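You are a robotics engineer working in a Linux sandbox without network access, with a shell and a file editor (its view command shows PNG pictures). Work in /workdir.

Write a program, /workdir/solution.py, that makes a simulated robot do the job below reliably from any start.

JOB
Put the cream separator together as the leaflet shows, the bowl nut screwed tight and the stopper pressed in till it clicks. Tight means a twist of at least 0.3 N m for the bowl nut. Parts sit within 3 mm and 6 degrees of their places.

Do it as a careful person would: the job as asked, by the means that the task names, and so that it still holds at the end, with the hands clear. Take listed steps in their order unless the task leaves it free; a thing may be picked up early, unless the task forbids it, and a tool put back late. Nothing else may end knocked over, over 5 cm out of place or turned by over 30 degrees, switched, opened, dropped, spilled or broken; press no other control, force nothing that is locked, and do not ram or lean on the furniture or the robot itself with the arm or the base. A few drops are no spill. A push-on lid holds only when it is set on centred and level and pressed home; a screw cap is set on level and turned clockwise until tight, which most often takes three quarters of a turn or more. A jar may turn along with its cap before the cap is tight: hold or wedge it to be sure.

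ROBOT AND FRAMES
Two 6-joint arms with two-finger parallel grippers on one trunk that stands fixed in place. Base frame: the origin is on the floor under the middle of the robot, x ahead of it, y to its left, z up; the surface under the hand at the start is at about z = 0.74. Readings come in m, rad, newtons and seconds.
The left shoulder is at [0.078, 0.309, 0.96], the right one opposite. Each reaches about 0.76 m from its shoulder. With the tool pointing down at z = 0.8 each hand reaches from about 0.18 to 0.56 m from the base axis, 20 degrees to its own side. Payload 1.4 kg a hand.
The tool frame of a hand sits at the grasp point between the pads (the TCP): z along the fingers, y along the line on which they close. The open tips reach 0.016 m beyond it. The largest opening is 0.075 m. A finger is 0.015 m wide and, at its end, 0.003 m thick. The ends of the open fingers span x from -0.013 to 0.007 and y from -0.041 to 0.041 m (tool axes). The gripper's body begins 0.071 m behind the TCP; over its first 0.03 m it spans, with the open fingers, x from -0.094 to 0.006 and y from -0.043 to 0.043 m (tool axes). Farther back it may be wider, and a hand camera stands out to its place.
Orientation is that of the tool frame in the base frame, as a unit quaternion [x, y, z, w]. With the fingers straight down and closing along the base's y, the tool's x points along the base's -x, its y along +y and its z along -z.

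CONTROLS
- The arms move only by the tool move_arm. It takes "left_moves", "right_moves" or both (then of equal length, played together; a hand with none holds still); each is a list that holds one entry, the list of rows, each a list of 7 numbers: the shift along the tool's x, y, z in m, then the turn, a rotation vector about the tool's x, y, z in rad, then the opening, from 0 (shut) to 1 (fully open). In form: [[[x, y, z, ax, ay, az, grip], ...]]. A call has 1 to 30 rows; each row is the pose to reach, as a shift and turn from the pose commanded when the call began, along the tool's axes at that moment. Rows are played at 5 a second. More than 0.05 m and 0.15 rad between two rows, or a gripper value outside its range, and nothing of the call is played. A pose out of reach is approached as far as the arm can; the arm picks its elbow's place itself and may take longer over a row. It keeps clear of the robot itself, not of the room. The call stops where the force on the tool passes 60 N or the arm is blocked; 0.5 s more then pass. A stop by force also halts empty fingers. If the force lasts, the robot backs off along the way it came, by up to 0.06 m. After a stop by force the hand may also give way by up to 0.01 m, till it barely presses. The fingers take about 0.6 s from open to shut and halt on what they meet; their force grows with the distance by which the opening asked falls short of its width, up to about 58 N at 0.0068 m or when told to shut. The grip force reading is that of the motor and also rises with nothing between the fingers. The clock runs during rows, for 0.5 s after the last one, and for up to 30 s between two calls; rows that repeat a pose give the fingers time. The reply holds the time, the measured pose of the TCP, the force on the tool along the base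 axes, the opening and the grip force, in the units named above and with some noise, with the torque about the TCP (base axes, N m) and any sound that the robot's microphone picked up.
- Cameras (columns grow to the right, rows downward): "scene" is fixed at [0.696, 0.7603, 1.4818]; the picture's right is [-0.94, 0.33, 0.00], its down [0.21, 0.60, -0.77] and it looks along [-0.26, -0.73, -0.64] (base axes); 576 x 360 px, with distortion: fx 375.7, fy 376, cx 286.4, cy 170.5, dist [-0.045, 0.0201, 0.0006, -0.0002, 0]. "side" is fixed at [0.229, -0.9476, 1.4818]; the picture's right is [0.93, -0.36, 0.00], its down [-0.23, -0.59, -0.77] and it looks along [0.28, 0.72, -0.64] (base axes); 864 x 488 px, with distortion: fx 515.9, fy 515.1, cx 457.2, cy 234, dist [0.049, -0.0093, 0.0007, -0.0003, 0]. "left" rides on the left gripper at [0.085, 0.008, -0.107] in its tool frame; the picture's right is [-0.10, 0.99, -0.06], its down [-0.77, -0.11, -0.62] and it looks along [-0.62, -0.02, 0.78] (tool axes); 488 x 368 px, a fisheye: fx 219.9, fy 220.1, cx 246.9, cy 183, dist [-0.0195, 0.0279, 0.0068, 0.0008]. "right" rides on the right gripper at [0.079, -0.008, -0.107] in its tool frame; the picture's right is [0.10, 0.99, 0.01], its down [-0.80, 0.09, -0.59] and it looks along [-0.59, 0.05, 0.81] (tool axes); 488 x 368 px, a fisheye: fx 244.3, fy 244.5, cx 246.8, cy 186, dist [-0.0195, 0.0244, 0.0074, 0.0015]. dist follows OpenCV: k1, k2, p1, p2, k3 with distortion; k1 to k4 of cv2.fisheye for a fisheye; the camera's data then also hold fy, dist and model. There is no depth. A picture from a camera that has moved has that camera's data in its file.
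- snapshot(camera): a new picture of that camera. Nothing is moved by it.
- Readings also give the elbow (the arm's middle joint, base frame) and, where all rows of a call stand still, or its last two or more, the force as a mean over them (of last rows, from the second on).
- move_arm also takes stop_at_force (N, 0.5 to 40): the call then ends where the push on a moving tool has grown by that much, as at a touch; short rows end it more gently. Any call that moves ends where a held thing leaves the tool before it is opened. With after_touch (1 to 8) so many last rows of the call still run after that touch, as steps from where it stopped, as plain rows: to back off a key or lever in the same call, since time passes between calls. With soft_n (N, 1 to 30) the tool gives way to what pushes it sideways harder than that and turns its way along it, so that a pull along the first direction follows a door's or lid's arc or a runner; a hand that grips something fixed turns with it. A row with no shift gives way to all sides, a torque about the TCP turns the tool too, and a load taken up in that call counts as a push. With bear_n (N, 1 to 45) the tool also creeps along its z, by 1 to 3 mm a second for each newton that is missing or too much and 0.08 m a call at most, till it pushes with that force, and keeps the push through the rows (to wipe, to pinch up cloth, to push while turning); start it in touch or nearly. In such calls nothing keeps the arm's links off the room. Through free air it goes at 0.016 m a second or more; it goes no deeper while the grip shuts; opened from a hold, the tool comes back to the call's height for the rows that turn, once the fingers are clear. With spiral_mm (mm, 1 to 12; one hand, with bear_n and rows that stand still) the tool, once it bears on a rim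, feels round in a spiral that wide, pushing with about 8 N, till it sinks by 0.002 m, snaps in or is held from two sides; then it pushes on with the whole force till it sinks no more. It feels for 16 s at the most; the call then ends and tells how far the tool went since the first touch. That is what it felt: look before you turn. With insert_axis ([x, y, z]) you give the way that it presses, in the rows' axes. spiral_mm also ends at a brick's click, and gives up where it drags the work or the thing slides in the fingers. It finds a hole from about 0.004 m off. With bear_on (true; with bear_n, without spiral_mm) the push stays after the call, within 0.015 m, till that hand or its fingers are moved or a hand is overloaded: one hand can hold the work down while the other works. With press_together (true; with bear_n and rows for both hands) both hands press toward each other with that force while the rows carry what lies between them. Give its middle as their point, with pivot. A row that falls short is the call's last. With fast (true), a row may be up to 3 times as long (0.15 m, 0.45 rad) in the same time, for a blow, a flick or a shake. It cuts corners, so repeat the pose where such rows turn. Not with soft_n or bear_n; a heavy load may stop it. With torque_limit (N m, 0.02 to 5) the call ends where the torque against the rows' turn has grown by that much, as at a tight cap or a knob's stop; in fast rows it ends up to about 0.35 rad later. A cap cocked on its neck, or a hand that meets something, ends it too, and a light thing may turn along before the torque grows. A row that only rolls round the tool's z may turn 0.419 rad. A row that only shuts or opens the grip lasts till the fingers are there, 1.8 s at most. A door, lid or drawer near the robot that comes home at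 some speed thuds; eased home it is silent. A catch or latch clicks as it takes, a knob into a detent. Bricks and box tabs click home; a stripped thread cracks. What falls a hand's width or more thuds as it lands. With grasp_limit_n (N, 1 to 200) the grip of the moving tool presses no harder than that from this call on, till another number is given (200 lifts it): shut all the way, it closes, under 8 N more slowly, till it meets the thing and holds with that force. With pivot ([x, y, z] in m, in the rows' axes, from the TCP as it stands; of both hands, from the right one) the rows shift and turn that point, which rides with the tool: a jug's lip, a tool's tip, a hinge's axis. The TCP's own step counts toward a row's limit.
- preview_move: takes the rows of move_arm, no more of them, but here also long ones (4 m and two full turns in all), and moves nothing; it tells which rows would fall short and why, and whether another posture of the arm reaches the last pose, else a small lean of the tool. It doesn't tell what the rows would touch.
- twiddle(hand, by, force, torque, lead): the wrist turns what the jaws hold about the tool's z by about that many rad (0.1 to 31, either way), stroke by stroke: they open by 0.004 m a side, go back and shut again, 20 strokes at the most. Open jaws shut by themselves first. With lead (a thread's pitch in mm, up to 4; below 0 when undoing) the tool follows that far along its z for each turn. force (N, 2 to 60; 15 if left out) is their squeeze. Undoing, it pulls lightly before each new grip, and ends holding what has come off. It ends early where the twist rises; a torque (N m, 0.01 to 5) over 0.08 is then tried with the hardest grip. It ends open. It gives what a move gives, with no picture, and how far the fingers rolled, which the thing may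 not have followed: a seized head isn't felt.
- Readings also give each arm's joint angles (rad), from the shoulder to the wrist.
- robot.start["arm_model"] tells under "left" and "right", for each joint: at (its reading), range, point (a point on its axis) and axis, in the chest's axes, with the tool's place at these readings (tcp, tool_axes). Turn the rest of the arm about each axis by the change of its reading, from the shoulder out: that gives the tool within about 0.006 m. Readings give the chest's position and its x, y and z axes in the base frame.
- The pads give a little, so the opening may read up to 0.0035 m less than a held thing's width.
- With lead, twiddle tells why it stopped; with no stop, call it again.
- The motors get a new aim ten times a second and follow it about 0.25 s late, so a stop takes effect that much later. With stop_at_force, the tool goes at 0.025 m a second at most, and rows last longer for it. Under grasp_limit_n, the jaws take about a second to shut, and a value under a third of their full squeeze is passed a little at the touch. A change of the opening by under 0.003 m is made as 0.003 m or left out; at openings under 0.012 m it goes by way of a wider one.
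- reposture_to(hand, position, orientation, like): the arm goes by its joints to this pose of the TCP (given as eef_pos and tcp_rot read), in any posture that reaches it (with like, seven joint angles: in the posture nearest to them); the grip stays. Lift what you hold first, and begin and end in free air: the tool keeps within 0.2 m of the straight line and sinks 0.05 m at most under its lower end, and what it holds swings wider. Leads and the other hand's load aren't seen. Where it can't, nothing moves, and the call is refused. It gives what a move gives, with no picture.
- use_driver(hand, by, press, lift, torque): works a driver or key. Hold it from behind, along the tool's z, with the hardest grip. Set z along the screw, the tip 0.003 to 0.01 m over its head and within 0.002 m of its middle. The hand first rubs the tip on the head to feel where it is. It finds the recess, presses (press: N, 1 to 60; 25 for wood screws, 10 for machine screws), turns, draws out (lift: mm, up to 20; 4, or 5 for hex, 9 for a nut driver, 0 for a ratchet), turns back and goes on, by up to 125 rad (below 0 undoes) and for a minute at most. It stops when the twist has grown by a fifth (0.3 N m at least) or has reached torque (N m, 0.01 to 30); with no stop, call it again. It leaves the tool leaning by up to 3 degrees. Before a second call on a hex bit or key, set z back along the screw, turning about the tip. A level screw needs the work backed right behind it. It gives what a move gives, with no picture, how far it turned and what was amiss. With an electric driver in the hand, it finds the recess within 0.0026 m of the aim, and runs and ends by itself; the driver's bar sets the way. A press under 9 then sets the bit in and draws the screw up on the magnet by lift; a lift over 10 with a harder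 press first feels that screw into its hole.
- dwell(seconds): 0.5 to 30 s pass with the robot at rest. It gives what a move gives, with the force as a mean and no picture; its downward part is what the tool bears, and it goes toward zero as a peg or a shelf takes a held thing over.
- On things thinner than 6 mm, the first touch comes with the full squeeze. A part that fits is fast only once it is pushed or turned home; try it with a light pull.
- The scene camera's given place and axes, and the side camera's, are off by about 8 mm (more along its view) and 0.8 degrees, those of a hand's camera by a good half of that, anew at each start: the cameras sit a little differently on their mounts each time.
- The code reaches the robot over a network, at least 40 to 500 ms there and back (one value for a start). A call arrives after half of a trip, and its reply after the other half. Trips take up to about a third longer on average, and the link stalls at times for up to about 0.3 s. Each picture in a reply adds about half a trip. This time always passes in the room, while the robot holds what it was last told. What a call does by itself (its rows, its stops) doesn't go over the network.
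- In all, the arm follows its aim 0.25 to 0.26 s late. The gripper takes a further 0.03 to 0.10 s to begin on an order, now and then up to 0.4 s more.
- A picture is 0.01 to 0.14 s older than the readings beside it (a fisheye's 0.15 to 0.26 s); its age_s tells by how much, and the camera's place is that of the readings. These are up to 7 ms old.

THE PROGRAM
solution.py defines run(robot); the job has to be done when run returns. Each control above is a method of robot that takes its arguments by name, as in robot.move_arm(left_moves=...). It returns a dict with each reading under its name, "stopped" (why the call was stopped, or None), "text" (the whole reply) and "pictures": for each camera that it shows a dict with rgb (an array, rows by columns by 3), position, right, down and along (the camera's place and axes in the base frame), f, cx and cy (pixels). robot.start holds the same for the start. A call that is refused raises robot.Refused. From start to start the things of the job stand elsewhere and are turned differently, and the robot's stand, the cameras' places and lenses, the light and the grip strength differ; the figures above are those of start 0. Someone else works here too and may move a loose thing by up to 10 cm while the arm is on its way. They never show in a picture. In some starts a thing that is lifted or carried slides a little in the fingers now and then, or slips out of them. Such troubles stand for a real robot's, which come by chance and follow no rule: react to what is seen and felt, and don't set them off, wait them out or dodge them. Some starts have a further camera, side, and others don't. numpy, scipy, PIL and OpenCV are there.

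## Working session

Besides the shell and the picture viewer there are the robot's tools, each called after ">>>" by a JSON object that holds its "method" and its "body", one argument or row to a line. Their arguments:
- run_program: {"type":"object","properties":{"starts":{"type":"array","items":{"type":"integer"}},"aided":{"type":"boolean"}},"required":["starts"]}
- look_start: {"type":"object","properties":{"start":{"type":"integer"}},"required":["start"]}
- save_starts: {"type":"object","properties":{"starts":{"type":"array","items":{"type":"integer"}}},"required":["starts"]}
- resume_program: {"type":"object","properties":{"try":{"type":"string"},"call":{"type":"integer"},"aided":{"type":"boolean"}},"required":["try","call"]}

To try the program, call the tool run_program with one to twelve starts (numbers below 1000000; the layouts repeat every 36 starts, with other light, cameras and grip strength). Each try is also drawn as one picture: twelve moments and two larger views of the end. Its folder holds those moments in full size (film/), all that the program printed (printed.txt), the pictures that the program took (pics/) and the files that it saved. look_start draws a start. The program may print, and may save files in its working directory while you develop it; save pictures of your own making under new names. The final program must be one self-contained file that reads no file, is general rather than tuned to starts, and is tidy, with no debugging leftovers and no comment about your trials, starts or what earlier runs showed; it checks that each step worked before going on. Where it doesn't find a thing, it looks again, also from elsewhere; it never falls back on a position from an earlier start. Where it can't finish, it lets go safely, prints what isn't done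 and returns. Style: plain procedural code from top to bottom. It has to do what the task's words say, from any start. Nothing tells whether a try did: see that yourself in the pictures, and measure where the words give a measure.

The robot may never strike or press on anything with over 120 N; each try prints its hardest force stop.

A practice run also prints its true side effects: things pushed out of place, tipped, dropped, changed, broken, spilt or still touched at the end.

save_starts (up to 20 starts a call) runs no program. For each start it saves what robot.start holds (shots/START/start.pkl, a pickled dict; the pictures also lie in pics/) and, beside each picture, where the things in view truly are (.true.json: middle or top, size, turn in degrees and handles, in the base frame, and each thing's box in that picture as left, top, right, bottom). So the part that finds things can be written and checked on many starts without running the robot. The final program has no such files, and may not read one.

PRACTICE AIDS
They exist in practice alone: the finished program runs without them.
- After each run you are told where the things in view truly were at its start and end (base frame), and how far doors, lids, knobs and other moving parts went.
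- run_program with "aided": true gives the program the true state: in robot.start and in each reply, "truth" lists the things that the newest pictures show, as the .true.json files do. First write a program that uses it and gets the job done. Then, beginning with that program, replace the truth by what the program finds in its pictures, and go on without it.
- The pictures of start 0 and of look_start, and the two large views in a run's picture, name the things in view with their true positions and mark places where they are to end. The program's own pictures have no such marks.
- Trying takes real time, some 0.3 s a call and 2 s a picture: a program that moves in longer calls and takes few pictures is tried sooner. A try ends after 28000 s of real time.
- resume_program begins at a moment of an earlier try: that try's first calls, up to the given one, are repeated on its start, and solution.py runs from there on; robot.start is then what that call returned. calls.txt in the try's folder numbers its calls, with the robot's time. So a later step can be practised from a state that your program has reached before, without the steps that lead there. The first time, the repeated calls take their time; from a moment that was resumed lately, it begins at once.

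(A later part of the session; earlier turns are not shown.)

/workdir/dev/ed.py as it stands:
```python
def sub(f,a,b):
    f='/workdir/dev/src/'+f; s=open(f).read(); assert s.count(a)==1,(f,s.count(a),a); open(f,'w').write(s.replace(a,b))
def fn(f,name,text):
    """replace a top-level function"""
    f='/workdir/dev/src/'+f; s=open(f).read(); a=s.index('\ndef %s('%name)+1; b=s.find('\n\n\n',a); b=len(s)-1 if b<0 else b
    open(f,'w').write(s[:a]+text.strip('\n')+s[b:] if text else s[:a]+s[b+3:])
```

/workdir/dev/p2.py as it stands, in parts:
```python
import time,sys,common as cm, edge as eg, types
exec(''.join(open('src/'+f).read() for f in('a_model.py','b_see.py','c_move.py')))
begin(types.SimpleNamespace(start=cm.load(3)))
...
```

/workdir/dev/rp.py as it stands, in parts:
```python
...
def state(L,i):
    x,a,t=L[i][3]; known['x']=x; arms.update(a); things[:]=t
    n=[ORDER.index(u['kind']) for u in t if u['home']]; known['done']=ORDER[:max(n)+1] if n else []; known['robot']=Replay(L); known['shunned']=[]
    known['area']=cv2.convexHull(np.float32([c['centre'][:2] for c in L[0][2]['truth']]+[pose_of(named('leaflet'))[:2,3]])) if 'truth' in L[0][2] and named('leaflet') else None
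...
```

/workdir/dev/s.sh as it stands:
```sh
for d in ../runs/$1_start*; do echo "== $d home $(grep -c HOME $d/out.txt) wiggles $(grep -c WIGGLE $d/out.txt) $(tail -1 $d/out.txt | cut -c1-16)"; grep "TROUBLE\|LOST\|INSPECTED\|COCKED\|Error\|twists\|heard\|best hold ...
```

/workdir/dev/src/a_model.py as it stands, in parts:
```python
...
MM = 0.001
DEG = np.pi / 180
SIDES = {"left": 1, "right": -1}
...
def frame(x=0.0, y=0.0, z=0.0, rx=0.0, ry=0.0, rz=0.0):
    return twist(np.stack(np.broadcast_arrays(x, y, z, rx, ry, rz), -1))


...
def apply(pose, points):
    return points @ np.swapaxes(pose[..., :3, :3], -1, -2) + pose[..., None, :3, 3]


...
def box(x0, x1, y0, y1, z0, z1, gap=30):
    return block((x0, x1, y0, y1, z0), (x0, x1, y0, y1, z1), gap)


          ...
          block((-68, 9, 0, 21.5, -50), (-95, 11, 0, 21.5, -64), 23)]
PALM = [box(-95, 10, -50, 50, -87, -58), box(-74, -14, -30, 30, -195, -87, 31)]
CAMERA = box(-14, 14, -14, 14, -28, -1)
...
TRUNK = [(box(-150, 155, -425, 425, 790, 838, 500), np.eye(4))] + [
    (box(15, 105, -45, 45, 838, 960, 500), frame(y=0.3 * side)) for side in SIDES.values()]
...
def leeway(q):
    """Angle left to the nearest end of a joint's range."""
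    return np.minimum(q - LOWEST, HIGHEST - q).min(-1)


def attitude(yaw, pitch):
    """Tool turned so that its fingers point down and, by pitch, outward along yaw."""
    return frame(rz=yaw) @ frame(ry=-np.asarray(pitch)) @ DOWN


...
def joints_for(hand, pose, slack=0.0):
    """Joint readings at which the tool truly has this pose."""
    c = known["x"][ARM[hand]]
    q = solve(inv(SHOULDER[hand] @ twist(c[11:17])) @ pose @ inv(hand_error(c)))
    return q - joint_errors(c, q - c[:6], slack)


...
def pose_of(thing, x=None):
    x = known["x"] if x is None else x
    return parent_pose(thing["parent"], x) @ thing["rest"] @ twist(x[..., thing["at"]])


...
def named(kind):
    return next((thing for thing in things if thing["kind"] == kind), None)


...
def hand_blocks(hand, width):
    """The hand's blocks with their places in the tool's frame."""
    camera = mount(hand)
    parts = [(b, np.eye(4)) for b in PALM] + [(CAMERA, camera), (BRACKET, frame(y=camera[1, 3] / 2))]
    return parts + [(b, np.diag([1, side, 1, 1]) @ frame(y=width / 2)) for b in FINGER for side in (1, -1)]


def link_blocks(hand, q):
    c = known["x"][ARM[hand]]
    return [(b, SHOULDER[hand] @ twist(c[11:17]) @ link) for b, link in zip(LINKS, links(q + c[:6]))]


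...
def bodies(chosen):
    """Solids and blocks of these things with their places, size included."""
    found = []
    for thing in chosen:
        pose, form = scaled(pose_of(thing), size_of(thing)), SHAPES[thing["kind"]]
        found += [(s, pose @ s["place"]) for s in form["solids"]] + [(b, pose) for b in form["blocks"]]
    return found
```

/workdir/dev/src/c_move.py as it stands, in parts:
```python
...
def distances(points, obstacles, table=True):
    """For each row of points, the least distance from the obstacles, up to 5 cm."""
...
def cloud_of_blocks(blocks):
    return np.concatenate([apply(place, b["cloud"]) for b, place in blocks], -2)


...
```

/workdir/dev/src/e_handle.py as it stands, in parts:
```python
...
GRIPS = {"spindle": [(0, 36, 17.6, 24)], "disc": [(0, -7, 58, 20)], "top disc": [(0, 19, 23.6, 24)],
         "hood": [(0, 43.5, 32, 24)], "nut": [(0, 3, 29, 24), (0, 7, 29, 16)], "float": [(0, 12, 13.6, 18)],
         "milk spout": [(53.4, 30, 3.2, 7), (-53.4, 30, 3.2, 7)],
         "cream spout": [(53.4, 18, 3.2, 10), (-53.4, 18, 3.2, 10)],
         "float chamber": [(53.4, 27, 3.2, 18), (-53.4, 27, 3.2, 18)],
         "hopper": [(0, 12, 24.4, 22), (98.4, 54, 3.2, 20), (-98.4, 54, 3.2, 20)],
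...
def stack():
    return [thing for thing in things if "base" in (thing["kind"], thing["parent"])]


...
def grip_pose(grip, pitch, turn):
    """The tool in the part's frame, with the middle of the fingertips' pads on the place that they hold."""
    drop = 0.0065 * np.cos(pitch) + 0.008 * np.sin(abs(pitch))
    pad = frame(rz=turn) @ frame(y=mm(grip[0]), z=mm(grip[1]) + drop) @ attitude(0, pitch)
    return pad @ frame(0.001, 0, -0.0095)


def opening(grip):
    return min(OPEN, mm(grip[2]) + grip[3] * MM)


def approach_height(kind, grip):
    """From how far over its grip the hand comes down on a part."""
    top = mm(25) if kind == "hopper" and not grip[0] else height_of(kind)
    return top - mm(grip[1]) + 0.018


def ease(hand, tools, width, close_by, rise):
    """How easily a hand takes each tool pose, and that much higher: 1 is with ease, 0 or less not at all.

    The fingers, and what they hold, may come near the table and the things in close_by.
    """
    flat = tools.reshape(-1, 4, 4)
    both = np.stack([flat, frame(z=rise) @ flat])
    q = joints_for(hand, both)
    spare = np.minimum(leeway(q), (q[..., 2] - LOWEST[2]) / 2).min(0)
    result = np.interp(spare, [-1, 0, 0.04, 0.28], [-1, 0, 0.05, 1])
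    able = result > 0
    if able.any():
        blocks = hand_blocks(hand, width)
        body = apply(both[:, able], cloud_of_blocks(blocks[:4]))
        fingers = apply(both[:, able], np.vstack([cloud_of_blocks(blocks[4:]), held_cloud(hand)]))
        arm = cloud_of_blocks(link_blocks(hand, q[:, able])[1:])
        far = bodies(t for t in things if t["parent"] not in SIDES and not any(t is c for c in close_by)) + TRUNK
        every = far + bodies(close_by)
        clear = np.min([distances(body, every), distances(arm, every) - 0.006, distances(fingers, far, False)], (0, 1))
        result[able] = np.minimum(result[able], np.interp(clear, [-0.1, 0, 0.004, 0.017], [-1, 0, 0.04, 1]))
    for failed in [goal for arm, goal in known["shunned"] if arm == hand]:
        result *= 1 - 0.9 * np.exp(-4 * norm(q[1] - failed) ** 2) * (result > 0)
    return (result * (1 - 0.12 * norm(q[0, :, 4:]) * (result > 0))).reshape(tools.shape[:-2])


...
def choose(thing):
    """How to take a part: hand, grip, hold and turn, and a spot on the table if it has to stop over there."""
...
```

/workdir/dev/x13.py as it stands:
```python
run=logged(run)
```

```bash
cd /workdir/dev; cat > w1.py <<'E'
exec(open('rp.py').read())
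np.set_printoptions(precision=1)
L=cm.log(18,101); state(L,299); nut=named('nut'); g=GRIPS['nut'][1]
for h in SIDES:
  P,Y=np.meshgrid(np.arange(35,66,2.5),np.arange(-90,120,5.)); P=P.ravel();Y=Y.ravel()
  T=frame(*pose_of(nut)[:3,3])@grip_pose(g,P*DEG,Y*DEG); B=np.stack([T,frame(z=approach_height('nut',g))@T]); q=joints_for(h,B); lw=leeway(q).min(0); bl=hand_blocks(h,opening(g)); obs=bodies(t for t in things if t is not nut)
  D=np.array([distances(apply(B,cloud_of_blocks([b])),obs).min(0) for b in bl[:4]]+[distances(apply(B,cloud_of_blocks(bl[4:])),obs,False).min(0)]+[distances(cloud_of_blocks([b]),obs+TRUNK).min(0) for b in link_blocks(h,q)[1:]]).T
  m=np.minimum(D[:,:5].min(1)/.014,lw/.3)
  for k in np.argsort(-m)[:6]: print(h,P[k],Y[k],'%.2f'%lw[k],D[k]*1e3,q[0,k]/DEG)
E
python w1.py
```

```text
left 55.0 -60.0 0.07 [ 9.8 30.5 -4.5 -2.5  6.1 50.  48.2] [-23.2  83.6  32.9  15.5 -29.4 -25.3]
left 55.0 -45.0 0.37 [-1.  15.5 -4.5 -2.5  0.7 50.  21.7] [-25.9  76.1  49.7   1.7 -15.5 -13.4]
left 55.0 -50.0 0.30 [ 2.5 21.5 -4.5 -2.5  2.9 50.  30.7] [-25.   77.6  46.1   4.9 -20.2 -17.1]
left 55.0 -55.0 0.21 [ 5.5 26.  -4.5 -3.2  3.5 50.  39.7] [-24.1  79.9  41.    9.2 -24.9 -21.1]
left 47.5 -45.0 -0.10 [-2.6 16.   1.5  2.   2.1 50.  21.6] [-26.5  86.5  23.   25.5 -13.5 -14.9]
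left 50.0 -45.0 0.13 [-3.  16.5 -5.   1.5  2.8 50.  20.4] [-26.3  80.8  36.3  15.4 -14.2 -14.4]
right 55.0 75.0 -0.01 [ 5.3 22.4  2.6 18.1 -4.  50.  40.8] [15.1 84.3 28.3 29.3 47.7 47.6]
right 57.5 75.0 0.11 [ 2.9 24.1 -5.1 11.5 -4.4 50.  39.6] [14.6 81.8 35.1 22.8 49.8 46.3]
right 50.0 70.0 0.02 [-0.2 20.5 18.1 31.3 -5.1 50.  30.3] [16.6 82.2 30.3 29.6 40.5 43.7]
right 57.5 60.0 0.57 [-5.3  8.5 -5.1 11.5 -5.3 36.7 19. ] [16.6 70.5 61.1 -2.8 37.9 29.8]
right 52.5 70.0 0.15 [ 1.1 20.  10.4 24.7 -5.5 50.  31.8] [16.1 79.4 37.5 23.1 42.4 42.7]
right 42.5 60.0 -0.07 [-2.5 11.  22.4 29.  -5.7 48.1 25.2] [19.2 82.6 26.6 33.8 28.8 35.4]
```

```bash
cd /workdir/dev; cat > w1.py <<'E'
exec(open('rp.py').read())
np.set_printoptions(precision=1)
L=cm.log(18,101); state(L,299); nut=named('nut'); P=pose_of(nut)[:3,3]
print([(t['kind'],(pose_of(t)[:2,3]*1e3).round()) for t in things if t['parent']=='table' and t['kind']!='peg'])
yaw,pitch,bank=np.meshgrid(np.arange(-120,120,7.5),np.arange(20,66,5),np.arange(-120,121,10),indexing='ij'); A=np.c_[yaw.ravel(),pitch.ravel(),bank.ravel()]
for h in SIDES:
    y,p,b=(A*DEG).T
    T=frame(*P)@frame(z=.007)@attitude(y,p)@frame(rz=b)@frame(-.0015,0,-.014)
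    e=ease(h,T,0,[nut],.02)
    for pp in range(30,66,5):
        k=(e*(A[:,1]==pp)).argmax(); print(h,A[k],'%.2f'%e[k],joints_for(h,T[k])/DEG) if e[k]>0 else 0
E
python w1.py
```

```text
[('base', array([522., -57.])), ('hopper', array([ 705., -465.])), ('cream spout', array([ 385., -434.])), ('milk spout', array([630., 273.])), ('float chamber', array([607., 104.])), ('stopper', array([448.,  91.])), ('float', array([ 541., -192.])), ('nut', array([648., -33.])), ('leaflet', array([742., 198.])), ('rack', array([404., 220.]))]
```

```bash
cd /workdir/dev; cat > w1.py <<'E'
exec(open('rp.py').read())
np.set_printoptions(precision=1)
L=cm.log(18,101); state(L,299); nut=named('nut'); P=pose_of(nut)[:3,3]
yaw,pitch,bank=np.meshgrid(np.arange(-120,120,7.5),np.arange(20,81,5),np.arange(-120,121,10),indexing='ij'); A=np.c_[yaw.ravel(),pitch.ravel(),bank.ravel()]
for h in SIDES:
    y,p,b=(A*DEG).T
    T=frame(*P)@frame(z=.007)@attitude(y,p)@frame(rz=b)@frame(-.0015,0,-.014)
    q=joints_for(h,T); lw=leeway(q); ok=lw>0; B=T[ok]; q=q[ok]; lw=lw[ok]; a=A[ok]; bl=hand_blocks(h,0); obs=bodies(t for t in things if t is not nut)
    D=np.array([distances(apply(B,cloud_of_blocks([b])),obs) for b in bl[:4]]+[distances(apply(B,cloud_of_blocks(bl[4:])),obs,False)]+[distances(cloud_of_blocks([b]),obs+TRUNK) for b in link_blocks(h,q)[1:]]).T
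    m=np.minimum(D.min(1)/.014,lw/.5)
    for pp in range(30,81,5):
        k=np.where(a[:,1]==pp,m,-9).argmax(); print(h,a[k],'%.2f'%lw[k],D[k]*1e3,ease(h,B[k][None],0,[nut],.02)*100)
E
python w1.py
```

```text
left [-90.  80.  70.] 0.04 [-29.7  -9.   -8.2  -7.4  -1.   10.9  -8. ] [-29.7]
left [ -22.5   35.  -110. ] 0.10 [-4.7  9.9 -4.  -1.1 -1.5 50.  22. ] [-5.]
left [ -30.   40. -120.] 0.04 [-5.8  7.  -2.  -1.5 -2.  50.  31.5] [-5.8]
left [ -52.5   45.  -120. ] 0.06 [-8.5  7.  -5.5 -1.  -6.  50.  28.2] [-8.5]
left [-45.  50. -20.] 0.08 [ 0.5 22.5  7.3 10.9 15.  50.  33.5] [-2.1]
left [-45.  55. -40.] 0.31 [-2.5  9.7  1.4 11.1 13.5 50.  45.7] [-2.5]
left [-52.5  60.  -50. ] 0.29 [-1.5 11.  -3.9  5.   8.  46.2 32. ] [-3.9]
left [-82.5  65.   60. ] 0.22 [-7.  -2.   9.5  5.5  4.5 48.5 17.8] [-7.]
left [-82.5  70.   60. ] 0.31 [-13.1   1.   -0.6   4.1   4.   40.2   8.5] [-13.1]
left [-82.5  75.   60. ] 0.36 [-20.3  -5.  -12.4  -7.9   3.   36.5   4. ] [-20.3]
left [-82.5  80.   60. ] 0.37 [-27.4  -9.  -24.  -19.7   3.   24.6   0.5] [-27.4]
right [ 37.5  30.  100. ] 0.11 [-3.5 12.   0.5 -2.  -1.1 48.4 13.7] [-8.2]
right [ 52.5  35.  120. ] 0.14 [-3.6 23.8 -1.8 -0.5 -0.6 50.  32.3] [-3.6]
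right [45. 40. 20.] 0.09 [-3.9 11.6 -1.1 -2.2  0.6 37.4 20.4] [-7.6]
right [ 67.5  45.  -10. ] 0.03 [-0.5 15.  26.9 34.7  6.4 46.6 19.3] [-0.5]
right [67.5 50.   0. ] 0.16 [ 1.2 19.1 12.1 25.2  4.8 50.  26.1] [-2.]
right [ 75.  55. -10.] 0.17 [ 0.2 17.5 -1.6 11.9  8.4 50.  32.9] [-1.6]
right [67.5 60.  50. ] 0.10 [ 4.  24.5 -2.1  6.5  5.2 50.  50. ] [-2.1]
right [67.5 65.  60. ] 0.19 [-5.7 30.3 -5.8 -0.5  8.  50.  50. ] [-5.8]
right [ 90.  70. -50.] 0.05 [-11.3  20.9  -9.5  -5.3  -1.2  50.   46.2] [-11.3]
right [-22.5  75.  -60. ] 0.11 [-20.3  -1.5 -22.5 -21.   -3.2  11.5  11. ] [-30.2]
right [-22.5  80.  -60. ] 0.14 [-27.4  -1.5 -20.3 -22.   -6.    7.    8.7] [-29.5]
```

```bash
cd /workdir/dev; python - <<'E'
from ed import *
sub('a_model.py','''PALM = [box(-95, 10, -50, 50, -87, -58), box(-74, -14, -30, 30, -195, -87, 31)]''','''PALM = [dict(box(-95, 10, -50, 50, -87, -58), cloud=box(-95, 8, -45, 45, -90, -66, 24)["cloud"]),
        box(-74, -14, -30, 30, -195, -87, 31)]''')
E
cat > w2.py <<'E'
exec(open('rp.py').read())
np.set_printoptions(precision=1)
L=cm.log(18,101)
for i in (299,56):
 state(L,i); nut=named('nut'); g=GRIPS['nut'][1]
 for h in SIDES:
  P,Y=np.meshgrid(np.arange(35,66,2.5),np.arange(-90,120,3.75)); P=P.ravel();Y=Y.ravel()
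  T=frame(*pose_of(nut)[:3,3])@grip_pose(g,P*DEG,Y*DEG); B=np.stack([T,frame(z=.012)@T]); q=joints_for(h,B); lw=leeway(q).min(0); bl=hand_blocks(h,opening(g)); obs=bodies(t for t in things if t is not nut)
  D=np.array([distances(apply(B,cloud_of_blocks([b])),obs).min(0) for b in bl[:4]]+[distances(apply(B,cloud_of_blocks(bl[k:k+2])),obs,False).min(0) for k in (4,6,8)]).T
  m=np.minimum(D.min(1)/.014,lw/.3)
  for k in np.argsort(-m)[:3]: print(h,P[k],Y[k],'%.2f'%lw[k],D[k]*1e3)
E
python w2.py
```

```text
left 47.5 -41.25 -0.01 [-2.  11.1  1.5  4.   8.2 -0.7  2. ]
left 52.5 -37.5 0.33 [-3.2  6.   2.   7.5  8.3 -1.8 -0.6]
left 50.0 -37.5 0.21 [-3.8  6.   2.   7.8  8.5 -2.4  0.4]
right 55.0 75.0 -0.01 [10.1 22.4  2.6 18.1  9.8 -4.  -3.3]
right 42.5 56.25 0.09 [-4.   8.3 19.2 23.5  8.  -4.  -4. ]
right 50.0 71.25 -0.06 [ 6.9 21.5 18.1 31.3  9.2 -4.6 -3.4]
left 47.5 -41.25 -0.04 [-1.5 11.6  1.5  3.   9.2 -0.3  2. ]
left 52.5 -37.5 0.32 [-2.5  6.5  1.5  7.   9.2 -1.7 -0.8]
left 50.0 -37.5 0.20 [-3.3  6.   1.5  7.3  9.5 -2.6  0.3]
right 55.0 75.0 -0.01 [10.  22.4  2.8 18.1 10.8 -3.8 -3.3]
right 50.0 71.25 -0.08 [ 7.2 22.  18.2 31.3 10.1 -4.4 -3.1]
right 42.5 56.25 0.08 [-4.   8.6 19.4 24.5  8.9 -4.1 -4.7]
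```

```bash
cd /workdir/dev; python - <<'E'
from ed import *
sub('e_handle.py','''"nut": [(0, 3, 29, 24), (0, 7, 29, 16)], "float": [(0, 12, 13.6, 18)],''','''"float": [(0, 12, 13.6, 18)],
         "nut": [(0, 3, 29, 24), (0, 7, 29, 16), (11, 7, 6.5, 10), (-11, 7, 6.5, 10)],''')
E
python q3.py 29 19; cat > w1.py <<'E'
exec(open('rp.py').read())
L=cm.log(18,101); state(L,299); choose(named('nut'))
L=cm.log(18,100); state(L,655); choose(named('stopper'))
L=cm.log(18,24); state(L,436); h,g,hold,sp,_=choose(named('nut'))
E
python w1.py
```

```text
29 12s nut R40:0 hopper R45:60 stopper L60:197 | R45:387 | L50:207 | R50:177
19 17s nut R50:40 relay stopper L45:236 | R45:402 | L50:172 | R50:206
choose nut 0.0 right -11 50 165 [391.5076 -99.2295]
choose stopper 0.281 left 0 35 38 False
choose nut 0.11 right 0 15 52 False
```

```bash
cd /workdir/dev; python - <<'E'
from ed import *
sub('e_handle.py','''        result[able] = np.minimum(result[able], np.interp(clear, [-0.1, 0, 0.004, 0.017], [-1, 0, 0.04, 1]))''',
'''        result[able] = np.minimum(result[able], np.interp(clear / MM, [-99, -4, 0, 4, 17], [-1, 0, 0.008, 0.04, 1]))''')
E
python q3.py 29;  bash build.sh tlog.py x13.py
```

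```text
29 14s nut L45:2 relay hopper R45:60 stopper L60:197 | R45:387 | L50:207 | R50:177
2021 /workdir/solution.py
```

>>> {"method": "run_program", "body": {
  "starts": [4,101,106,107],
  "aided": true
}}

```text
start 4: the program ran to its end; ended at 1242 s after 718 calls; force stops 0; side effects: none; picture: runs/019_start4/film.png
truly, at the start (base frame, m): bowl spindle middle [0.335, -0.114, 0.776], turned 152.0 degrees; cone disc middle [0.357, 0.402, 0.777], turned -92.0 degrees; cone disc middle [0.355, 0.325, 0.777], turned -92.0 degrees; cone disc middle [0.353, 0.248, 0.777], turned -92.0 degrees; cone disc middle [0.35, 0.171, 0.777], turned -92.0 degrees; cone disc middle [0.438, 0.4, 0.777], turned -92.0 degrees; cone disc middle [0.436, 0.323, 0.777], turned -92.0 degrees; brass top disc middle [0.433, 0.246, 0.783], turned -92.0 degrees; bowl hood middle [0.615, -0.039, 0.769], turned -93.0 degrees; white milk spout middle [0.397, -0.428, 0.767], turned -111.0 degrees; yellow cream spout middle [0.57, 0.374, 0.758], turned -50.0 degrees; float chamber middle [0.611, 0.149, 0.766], turned -23.0 degrees; blue float middle [0.33, -0.039, 0.755], turned 115.0 degrees; milk hopper middle [0.666, -0.26, 0.782], turned 126.0 degrees; bowl nut middle [0.326, 0.081, 0.749], turned -17.0 degrees; black stopper middle [0.431, 0.169, 0.806], turned -92.0 degrees
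truly, at the end (base frame, m): bowl spindle middle [0.506, 0.007, 0.871], turned 82.0 degrees; cone disc middle [0.506, 0.007, 0.857], turned 123.0 degrees; cone disc middle [0.505, 0.007, 0.86], turned 124.0 degrees; cone disc middle [0.506, 0.007, 0.863], turned 156.0 degrees; cone disc middle [0.505, 0.007, 0.866], turned 175.0 degrees; cone disc middle [0.506, 0.007, 0.852], turned 177.0 degrees; cone disc middle [0.506, 0.007, 0.855], turned 169.0 degrees; brass top disc middle [0.505, 0.007, 0.875], turned -140.0 degrees; bowl hood middle [0.506, 0.007, 0.868], turned -123.0 degrees; white milk spout middle [0.496, 0.039, 0.861], turned 109.0 degrees; yellow cream spout middle [0.495, -0.028, 0.887], turned -112.0 degrees; float chamber middle [0.508, 0.006, 0.918], turned -17.0 degrees; blue float middle [0.507, 0.007, 0.925], turned 129.0 degrees; milk hopper middle [0.507, 0.007, 0.973], turned 154.0 degrees; bowl nut middle [0.506, 0.007, 0.899], turned 150.0 degrees; black stopper middle [0.507, 0.007, 0.982], turned -69.0 degrees
A step failed: no clear way for the right arm.
A step failed: no clear way for the right arm.
The separator is put together.

start 101: the program ran to its end; ended at 1187 s after 732 calls; force stops 0; side effects: none; picture: runs/019_start101/film.png
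truly, at the start (base frame, m): bowl spindle middle [0.413, -0.184, 0.767], turned 112.0 degrees; cone disc middle [0.36, 0.351, 0.768], turned -90.0 degrees; cone disc middle [0.36, 0.265, 0.768], turned -90.0 degrees; cone disc middle [0.36, 0.179, 0.768], turned -90.0 degrees; cone disc middle [0.36, 0.094, 0.768], turned -90.0 degrees; cone disc middle [0.45, 0.351, 0.768], turned -90.0 degrees; cone disc middle [0.45, 0.265, 0.768], turned -90.0 degrees; brass top disc middle [0.45, 0.18, 0.775], turned -90.0 degrees; bowl hood middle [0.725, -0.245, 0.759], turned 19.0 degrees; white milk spout middle [0.595, 0.292, 0.757], turned 157.0 degrees; yellow cream spout middle [0.406, -0.395, 0.747], turned 65.0 degrees; float chamber middle [0.608, 0.107, 0.755], turned 19.0 degrees; blue float middle [0.544, -0.188, 0.744], turned -170.0 degrees; milk hopper middle [0.711, -0.461, 0.774], turned -59.0 degrees; bowl nut middle [0.651, -0.029, 0.737], turned -62.0 degrees; black stopper middle [0.45, 0.094, 0.801], turned -90.0 degrees
truly, at the end (base frame, m): bowl spindle middle [0.525, -0.053, 0.872], turned 172.0 degrees; cone disc middle [0.525, -0.052, 0.857], turned -75.0 degrees; cone disc middle [0.526, -0.052, 0.861], turned -59.0 degrees; cone disc middle [0.526, -0.053, 0.864], turned 171.0 degrees; cone disc middle [0.526, -0.053, 0.867], turned -144.0 degrees; cone disc middle [0.526, -0.052, 0.851], turned -109.0 degrees; cone disc middle [0.525, -0.053, 0.854], turned -37.0 degrees; brass top disc middle [0.526, -0.053, 0.877], turned -144.0 degrees; bowl hood middle [0.525, -0.052, 0.869], turned 32.0 degrees; white milk spout middle [0.511, -0.016, 0.861], turned 112.0 degrees; yellow cream spout middle [0.514, -0.088, 0.89], turned -110.0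 degrees; float chamber middle [0.527, -0.052, 0.924], turned 14.0 degrees; blue float middle [0.526, -0.052, 0.933], turned 122.0 degrees; milk hopper middle [0.526, -0.053, 0.986], turned 3.0 degrees; bowl nut middle [0.525, -0.053, 0.904], turned -173.0 degrees; black stopper middle [0.526, -0.053, 0.996], turned -66.0 degrees
The separator is put together.

start 106: the program ran to its end; ended at 1214 s after 675 calls; force stops 0; side effects: none; picture: runs/019_start106/film.png
truly, at the start (base frame, m): bowl spindle middle [0.318, -0.217, 0.775], turned 116.0 degrees; cone disc middle [0.334, 0.232, 0.776], turned -97.0 degrees; cone disc middle [0.324, 0.15, 0.776], turned -97.0 degrees; cone disc middle [0.314, 0.068, 0.776], turned -97.0 degrees; cone disc middle [0.304, -0.015, 0.776], turned -97.0 degrees; cone disc middle [0.42, 0.222, 0.776], turned -97.0 degrees; cone disc middle [0.41, 0.14, 0.776], turned -97.0 degrees; brass top disc middle [0.4, 0.057, 0.782], turned -97.0 degrees; bowl hood middle [0.545, -0.284, 0.767], turned -129.0 degrees; white milk spout middle [0.226, -0.513, 0.765], turned 130.0 degrees; yellow cream spout middle [0.55, 0.179, 0.756], turned -166.0 degrees; float chamber middle [0.586, -0.094, 0.764], turned 37.0 degrees; blue float middle [0.225, -0.361, 0.752], turned -179.0 degrees; milk hopper middle [0.534, -0.521, 0.782], turned -159.0 degrees; bowl nut middle [0.348, -0.135, 0.746], turned 80.0 degrees; black stopper middle [0.391, -0.025, 0.808], turned -97.0 degrees
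truly, at the end (base frame, m): bowl spindle middle [0.449, -0.184, 0.877], turned 75.0 degrees; cone disc middle [0.449, -0.184, 0.866], turned -150.0 degrees; cone disc middle [0.449, -0.184, 0.869], turned -143.0 degrees; cone disc middle [0.449, -0.184, 0.872], turned -173.0 degrees; cone disc middle [0.448, -0.183, 0.859], turned -134.0 degrees; brass top disc middle [0.449, -0.184, 0.882], turned -137.0 degrees; bowl hood middle [0.449, -0.184, 0.874], turned -122.0 degrees; white milk spout middle [0.441, -0.147, 0.866], turned 104.0 degrees; yellow cream spout middle [0.434, -0.218, 0.894], turned -118.0 degrees; float chamber middle [0.45, -0.183, 0.927], turned 66.0 degrees; blue float middle [0.45, -0.182, 0.936], turned 105.0 degrees; milk hopper middle [0.449, -0.184, 0.987], turned -115.0 degrees; bowl nut middle [0.449, -0.184, 0.908], turned -141.0 degrees; black stopper middle [0.449, -0.184, 0.996], turned -37.0 degrees
The separator is put together.

start 107: the program ran to its end; ended at 1123 s after 644 calls; force stops 0; side effects: none; picture: runs/019_start107/film.png
truly, at the start (base frame, m): bowl spindle middle [0.382, -0.26, 0.78], turned -95.0 degrees; cone disc middle [0.281, 0.307, 0.781], turned -93.0 degrees; cone disc middle [0.277, 0.221, 0.781], turned -93.0 degrees; cone disc middle [0.272, 0.135, 0.781], turned -93.0 degrees; cone disc middle [0.267, 0.049, 0.781], turned -93.0 degrees; cone disc middle [0.372, 0.302, 0.781], turned -93.0 degrees; cone disc middle [0.367, 0.216, 0.781], turned -93.0 degrees; brass top disc middle [0.362, 0.13, 0.788], turned -93.0 degrees; bowl hood middle [0.537, -0.117, 0.772], turned -141.0 degrees; white milk spout middle [0.54, 0.251, 0.769], turned 107.0 degrees;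 yellow cream spout middle [0.254, -0.35, 0.76], turned -97.0 degrees; float chamber middle [0.477, 0.057, 0.768], turned -111.0 degrees; blue float middle [0.253, -0.103, 0.756], turned 76.0 degrees; milk hopper middle [0.459, -0.473, 0.787], turned 17.0 degrees; bowl nut middle [0.596, -0.276, 0.75], turned 106.0 degrees; black stopper middle [0.358, 0.044, 0.814], turned -93.0 degrees
truly, at the end (base frame, m): bowl spindle middle [0.424, -0.106, 0.886], turned -101.0 degrees; cone disc middle [0.423, -0.106, 0.871], turned -65.0 degrees; cone disc middle [0.424, -0.106, 0.874], turned -146.0 degrees; cone disc middle [0.423, -0.106, 0.878], turned -147.0 degrees; cone disc middle [0.423, -0.106, 0.881], turned -161.0 degrees; cone disc middle [0.424, -0.106, 0.865], turned -93.0 degrees; cone disc middle [0.423, -0.106, 0.868], turned 156.0 degrees; brass top disc middle [0.423, -0.106, 0.891], turned -165.0 degrees; bowl hood middle [0.423, -0.106, 0.883], turned -140.0 degrees; white milk spout middle [0.412, -0.067, 0.875], turned 107.0 degrees; yellow cream spout middle [0.407, -0.141, 0.904], turned -113.0 degrees; float chamber middle [0.422, -0.106, 0.939], turned -132.0 degrees; blue float middle [0.423, -0.106, 0.947], turned -32.0 degrees; milk hopper middle [0.424, -0.105, 1.001], turned 67.0 degrees; bowl nut middle [0.424, -0.106, 0.918], turned -109.0 degrees; black stopper middle [0.424, -0.105, 1.01], turned -56.0 degrees
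The separator is put together.
```

```bash
cd /workdir/dev; sed -i 's/best hold.\*spout/best hold.*spout\\|SLID\\|RESPIN\\|centre/' s.sh; bash s.sh 019 16
```

```text
== ../runs/019_start101 home 16 wiggles 2 733 real 2041.48
486   twists [0.2, 0.34, 0.47, 0.48, 0.54, 0.64, 0.68] 53.1
717   press 19 w 0.0247 -4.2 -2.0 -7.8 lean 1.7 turn 23.0  F[-1.6, 1.2, 14.6] M[-0.08, -0.11, -0.04]  heard: snap
The separator is put together.
== ../runs/019_start106 home 16 wiggles 3 676 real 1750.67
441   twists [0.26, 0.42, 0.48, 0.53, 0.61, 0.66] 58.9
637   press 34 w 0.0238 -2.6 -2.7 -4.3 lean 1.7 turn 67.1  F[-0.8, -0.9, 13.0] M[-0.01, -0.19, 0.0]  heard: snap
660   centre [-3.6 -0.6] [1.1, 0.6, -0.2]
661   centre [-2.8 -0.3] [1.6, 0.4, 1.4]
662   centre [-2.8 -0.9] [3.0, 0.3, 1.6]
663   centre [-2.2 -0.2] [3.0, 0.8, 0.4]
664   centre [-1.5 -0.6] [2.0, 0.0, 1.0]
The separator is put together.
== ../runs/019_start107 home 16 wiggles 0 645 real 1769.70
414   twists [0.21, 0.35, 0.45, 0.48, 0.62, 0.7] 51.0
629   centre [3.3 1.1] [-0.9, 1.1, 0.4]
630   centre [3.3 1.5] [-2.6, -0.6, 0.0]
631   centre [2.7 1.3] [-1.8, -0.6, 0.3]
632   centre [1.4 0.6] [-2.0, -1.9, 0.7]
The separator is put together.
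== ../runs/019_start4 home 16 wiggles 0 719 real 1755.81
467   twists [0.17, 0.3, 0.34, 0.45, 0.48, 0.51, 0.68, 0.6] 50.7
484 TROUBLE no clear way for the right arm
486 TROUBLE no clear way for the right arm
488 RESPIN -7.500000000000043 0.0175461153819669
704   centre [-1.   2.1] [-1.0, 1.0, 0.0]
705   centre [-0.7  1.1] [1.0, -2.8, 0.6]
706   centre [-0.7  1.1] [1.8, -2.0, 0.9]
707   centre [-0.8  0.9] [1.0, -2.7, 1.1]
A step failed: no clear way for the right arm.
The separator is put together.
```

```bash
cd /workdir/dev; ls; wc -l src/*; cat build.sh; cat s.sh; cat tlog.py x13.py
```

```text
acc.pkl
base.pkl
bdata.pkl
bdata.py
bfit.py
build.sh
c1.py
c2.py
c3.py
c4.py
c5.py
c6.py
common.py
ed.py
edge.py
f1.py
f1.txt
f2.txt
fing.pkl
fitprof.py
fitprof2.py
g1.py
g2.py
h1.pkl
h2.pkl
k0.py
lay.py
lay2.py
leaf0.py
leafs.pkl
mv.py
o1.txt
o2.txt
off.py
p1.py
p2.py
p3.py
q1.py
q2.py
q3.py
q4.py
q5.py
q6.py
q7.py
r1.py
r2.py
r3.py
r4.py
r5.py
r6.py
r7.py
rp.py
s.sh
src
src_018
t1.py
tlog.py
v.py
w1.py
w2.py
x1.py
x10.py
x11.py
x12.py
x13.py
x2.py
x3.py
x4.py
x5.py
x6.py
x7.py
x8.py
x9.py
xlib.py
  322 src/a_model.py
  224 src/b_see.py
  271 src/c_move.py
  349 src/d_find.py
  244 src/e_handle.py
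  565 src/f_fit.py
 1975 total
#!/bin/bash
# build.sh [tail files]
cd /workdir/dev; cat src/[a-z]_*.py "$@" > /workdir/solution.py; python -m py_compile /workdir/solution.py && wc -l /workdir/solution.py
for d in ../runs/$1_start*; do echo "== $d home $(grep -c HOME $d/out.txt) wiggles $(grep -c WIGGLE $d/out.txt) $(tail -1 $d/out.txt | cut -c1-16)"; grep "TROUBLE\|LOST\|INSPECTED\|COCKED\|Error\|twists\|heard\|best hold.*spout\|SLID\|RESPIN\|centre" $d/out.txt | cut -c1-150 | head -${2:-12}; grep -v "^Trying" $d/printed.txt | tail -2; done


import pickle, time, traceback, copy
np.set_printoptions(precision=4,suppress=True,linewidth=200)
LOG=[]; OUT=[]
def say(*a): OUT.append('%d '%len(LOG)+' '.join(str(x) for x in a))
class Wrap:
    def __init__(s,r): s.r=r; s.start=r.start; s.Refused=r.Refused; LOG.append(('start',{},r.start,None))
    def __getattr__(s,n):
        def f(**k):
            st=copy.deepcopy((known['x'],arms,things))
            r=getattr(s.r,n)(**k); q=dict(r); q['pictures']={c:{a:b for a,b in p.items() if a!='rgb'} for c,p in r.get('pictures',{}).items()}
            LOG.append((n,k,q,st)); return r
        return f
def logged(main):
    def run(robot):
        t=time.time()
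        try: main(Wrap(robot))
        except Exception: say(traceback.format_exc()); print(traceback.format_exc()[-150:])
        say('real',time.time()-t,'cpu',time.process_time())
        pickle.dump(LOG,open('log.pkl','wb')); open('out.txt','w').write('\n'.join(OUT)+'\n')
    return run
def checkpoint(name):
    pickle.dump(({k:v for k,v in known.items() if k!='robot'},arms,things,{h:dict(p) for h,p in known['robot'].start['pictures'].items() if h in SIDES}),open('state_%s.pkl'%name.replace(' ','_'),'wb')); say('CHECKPOINT',name,'call',len(LOG)-1)
def resume(robot,f):
    k,a,t,p=pickle.load(open(f,'rb')); known.update(k,robot=robot); arms.update(a); things[:]=t; robot.start=dict(robot.start,pictures=p)
def lasttruth(name):
    for e in LOG[::-1]:
        if e[0]=='snapshot': return [(t['centre'],t['foot_top_z'][0],t['yaw'],t['tilt']) for t in e[2].get('truth',[]) if name in t['name'] and (name!='cone' or t['centre'][2]>.8)]
TN={'spindle':'spindle','disc':'cone','top disc':'brass','hood':'hood','nut':'nut','milk spout':'white','cream spout':'yellow','float chamber':'chamber','float':'blue','hopper':'hopper','stopper':'stopper'}
def true_thing(t):
    for e in LOG[::-1]:
        if e[0]=='snapshot' and t['kind'] in TN:
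            T=[x for x in e[2].get('truth',[]) if TN[t['kind']] in x['name']]
            if T: return min(T,key=lambda x:norm(np.array(x['centre'])-pose_of(t)[:3,3]-[0,0,height_of(t['kind'])/2]))
def true_of(t):
    x=true_thing(t)
    if not x: return ''
    c=np.array(x['centre'][:2])-('spout' in t['kind'])*mm(36.6)*np.array([np.cos(x['yaw']*DEG),np.sin(x['yaw']*DEG)])
    return 'T(%.0f %.0f %.0f yaw %.0f tilt %.0f)'%(*c*1e3,x['foot_top_z'][0]*1e3,x['yaw'],x['tilt'])
def tell(what,t,r=None):
    o=off_seat(t); h=t['parent']; e=''
    if r and h in SIDES: e='F%s M%s %s %s'%(r[h+'_contact_force'],r[h+'_torque'],'',' '.join(l[:60] for l in r['text'].split('\n') if not l.startswith(('left','right','chest','clock'))))
    say(' ',what,'%.1f %.1f %.1f lean %.1f turn %.1f'%(*o[:3]*1e3,*o[3:]/DEG),true_of(t) if LOG[-1][0]=='snapshot' else '',e)
np.set_printoptions(precision=1)
run=logged(run)
```

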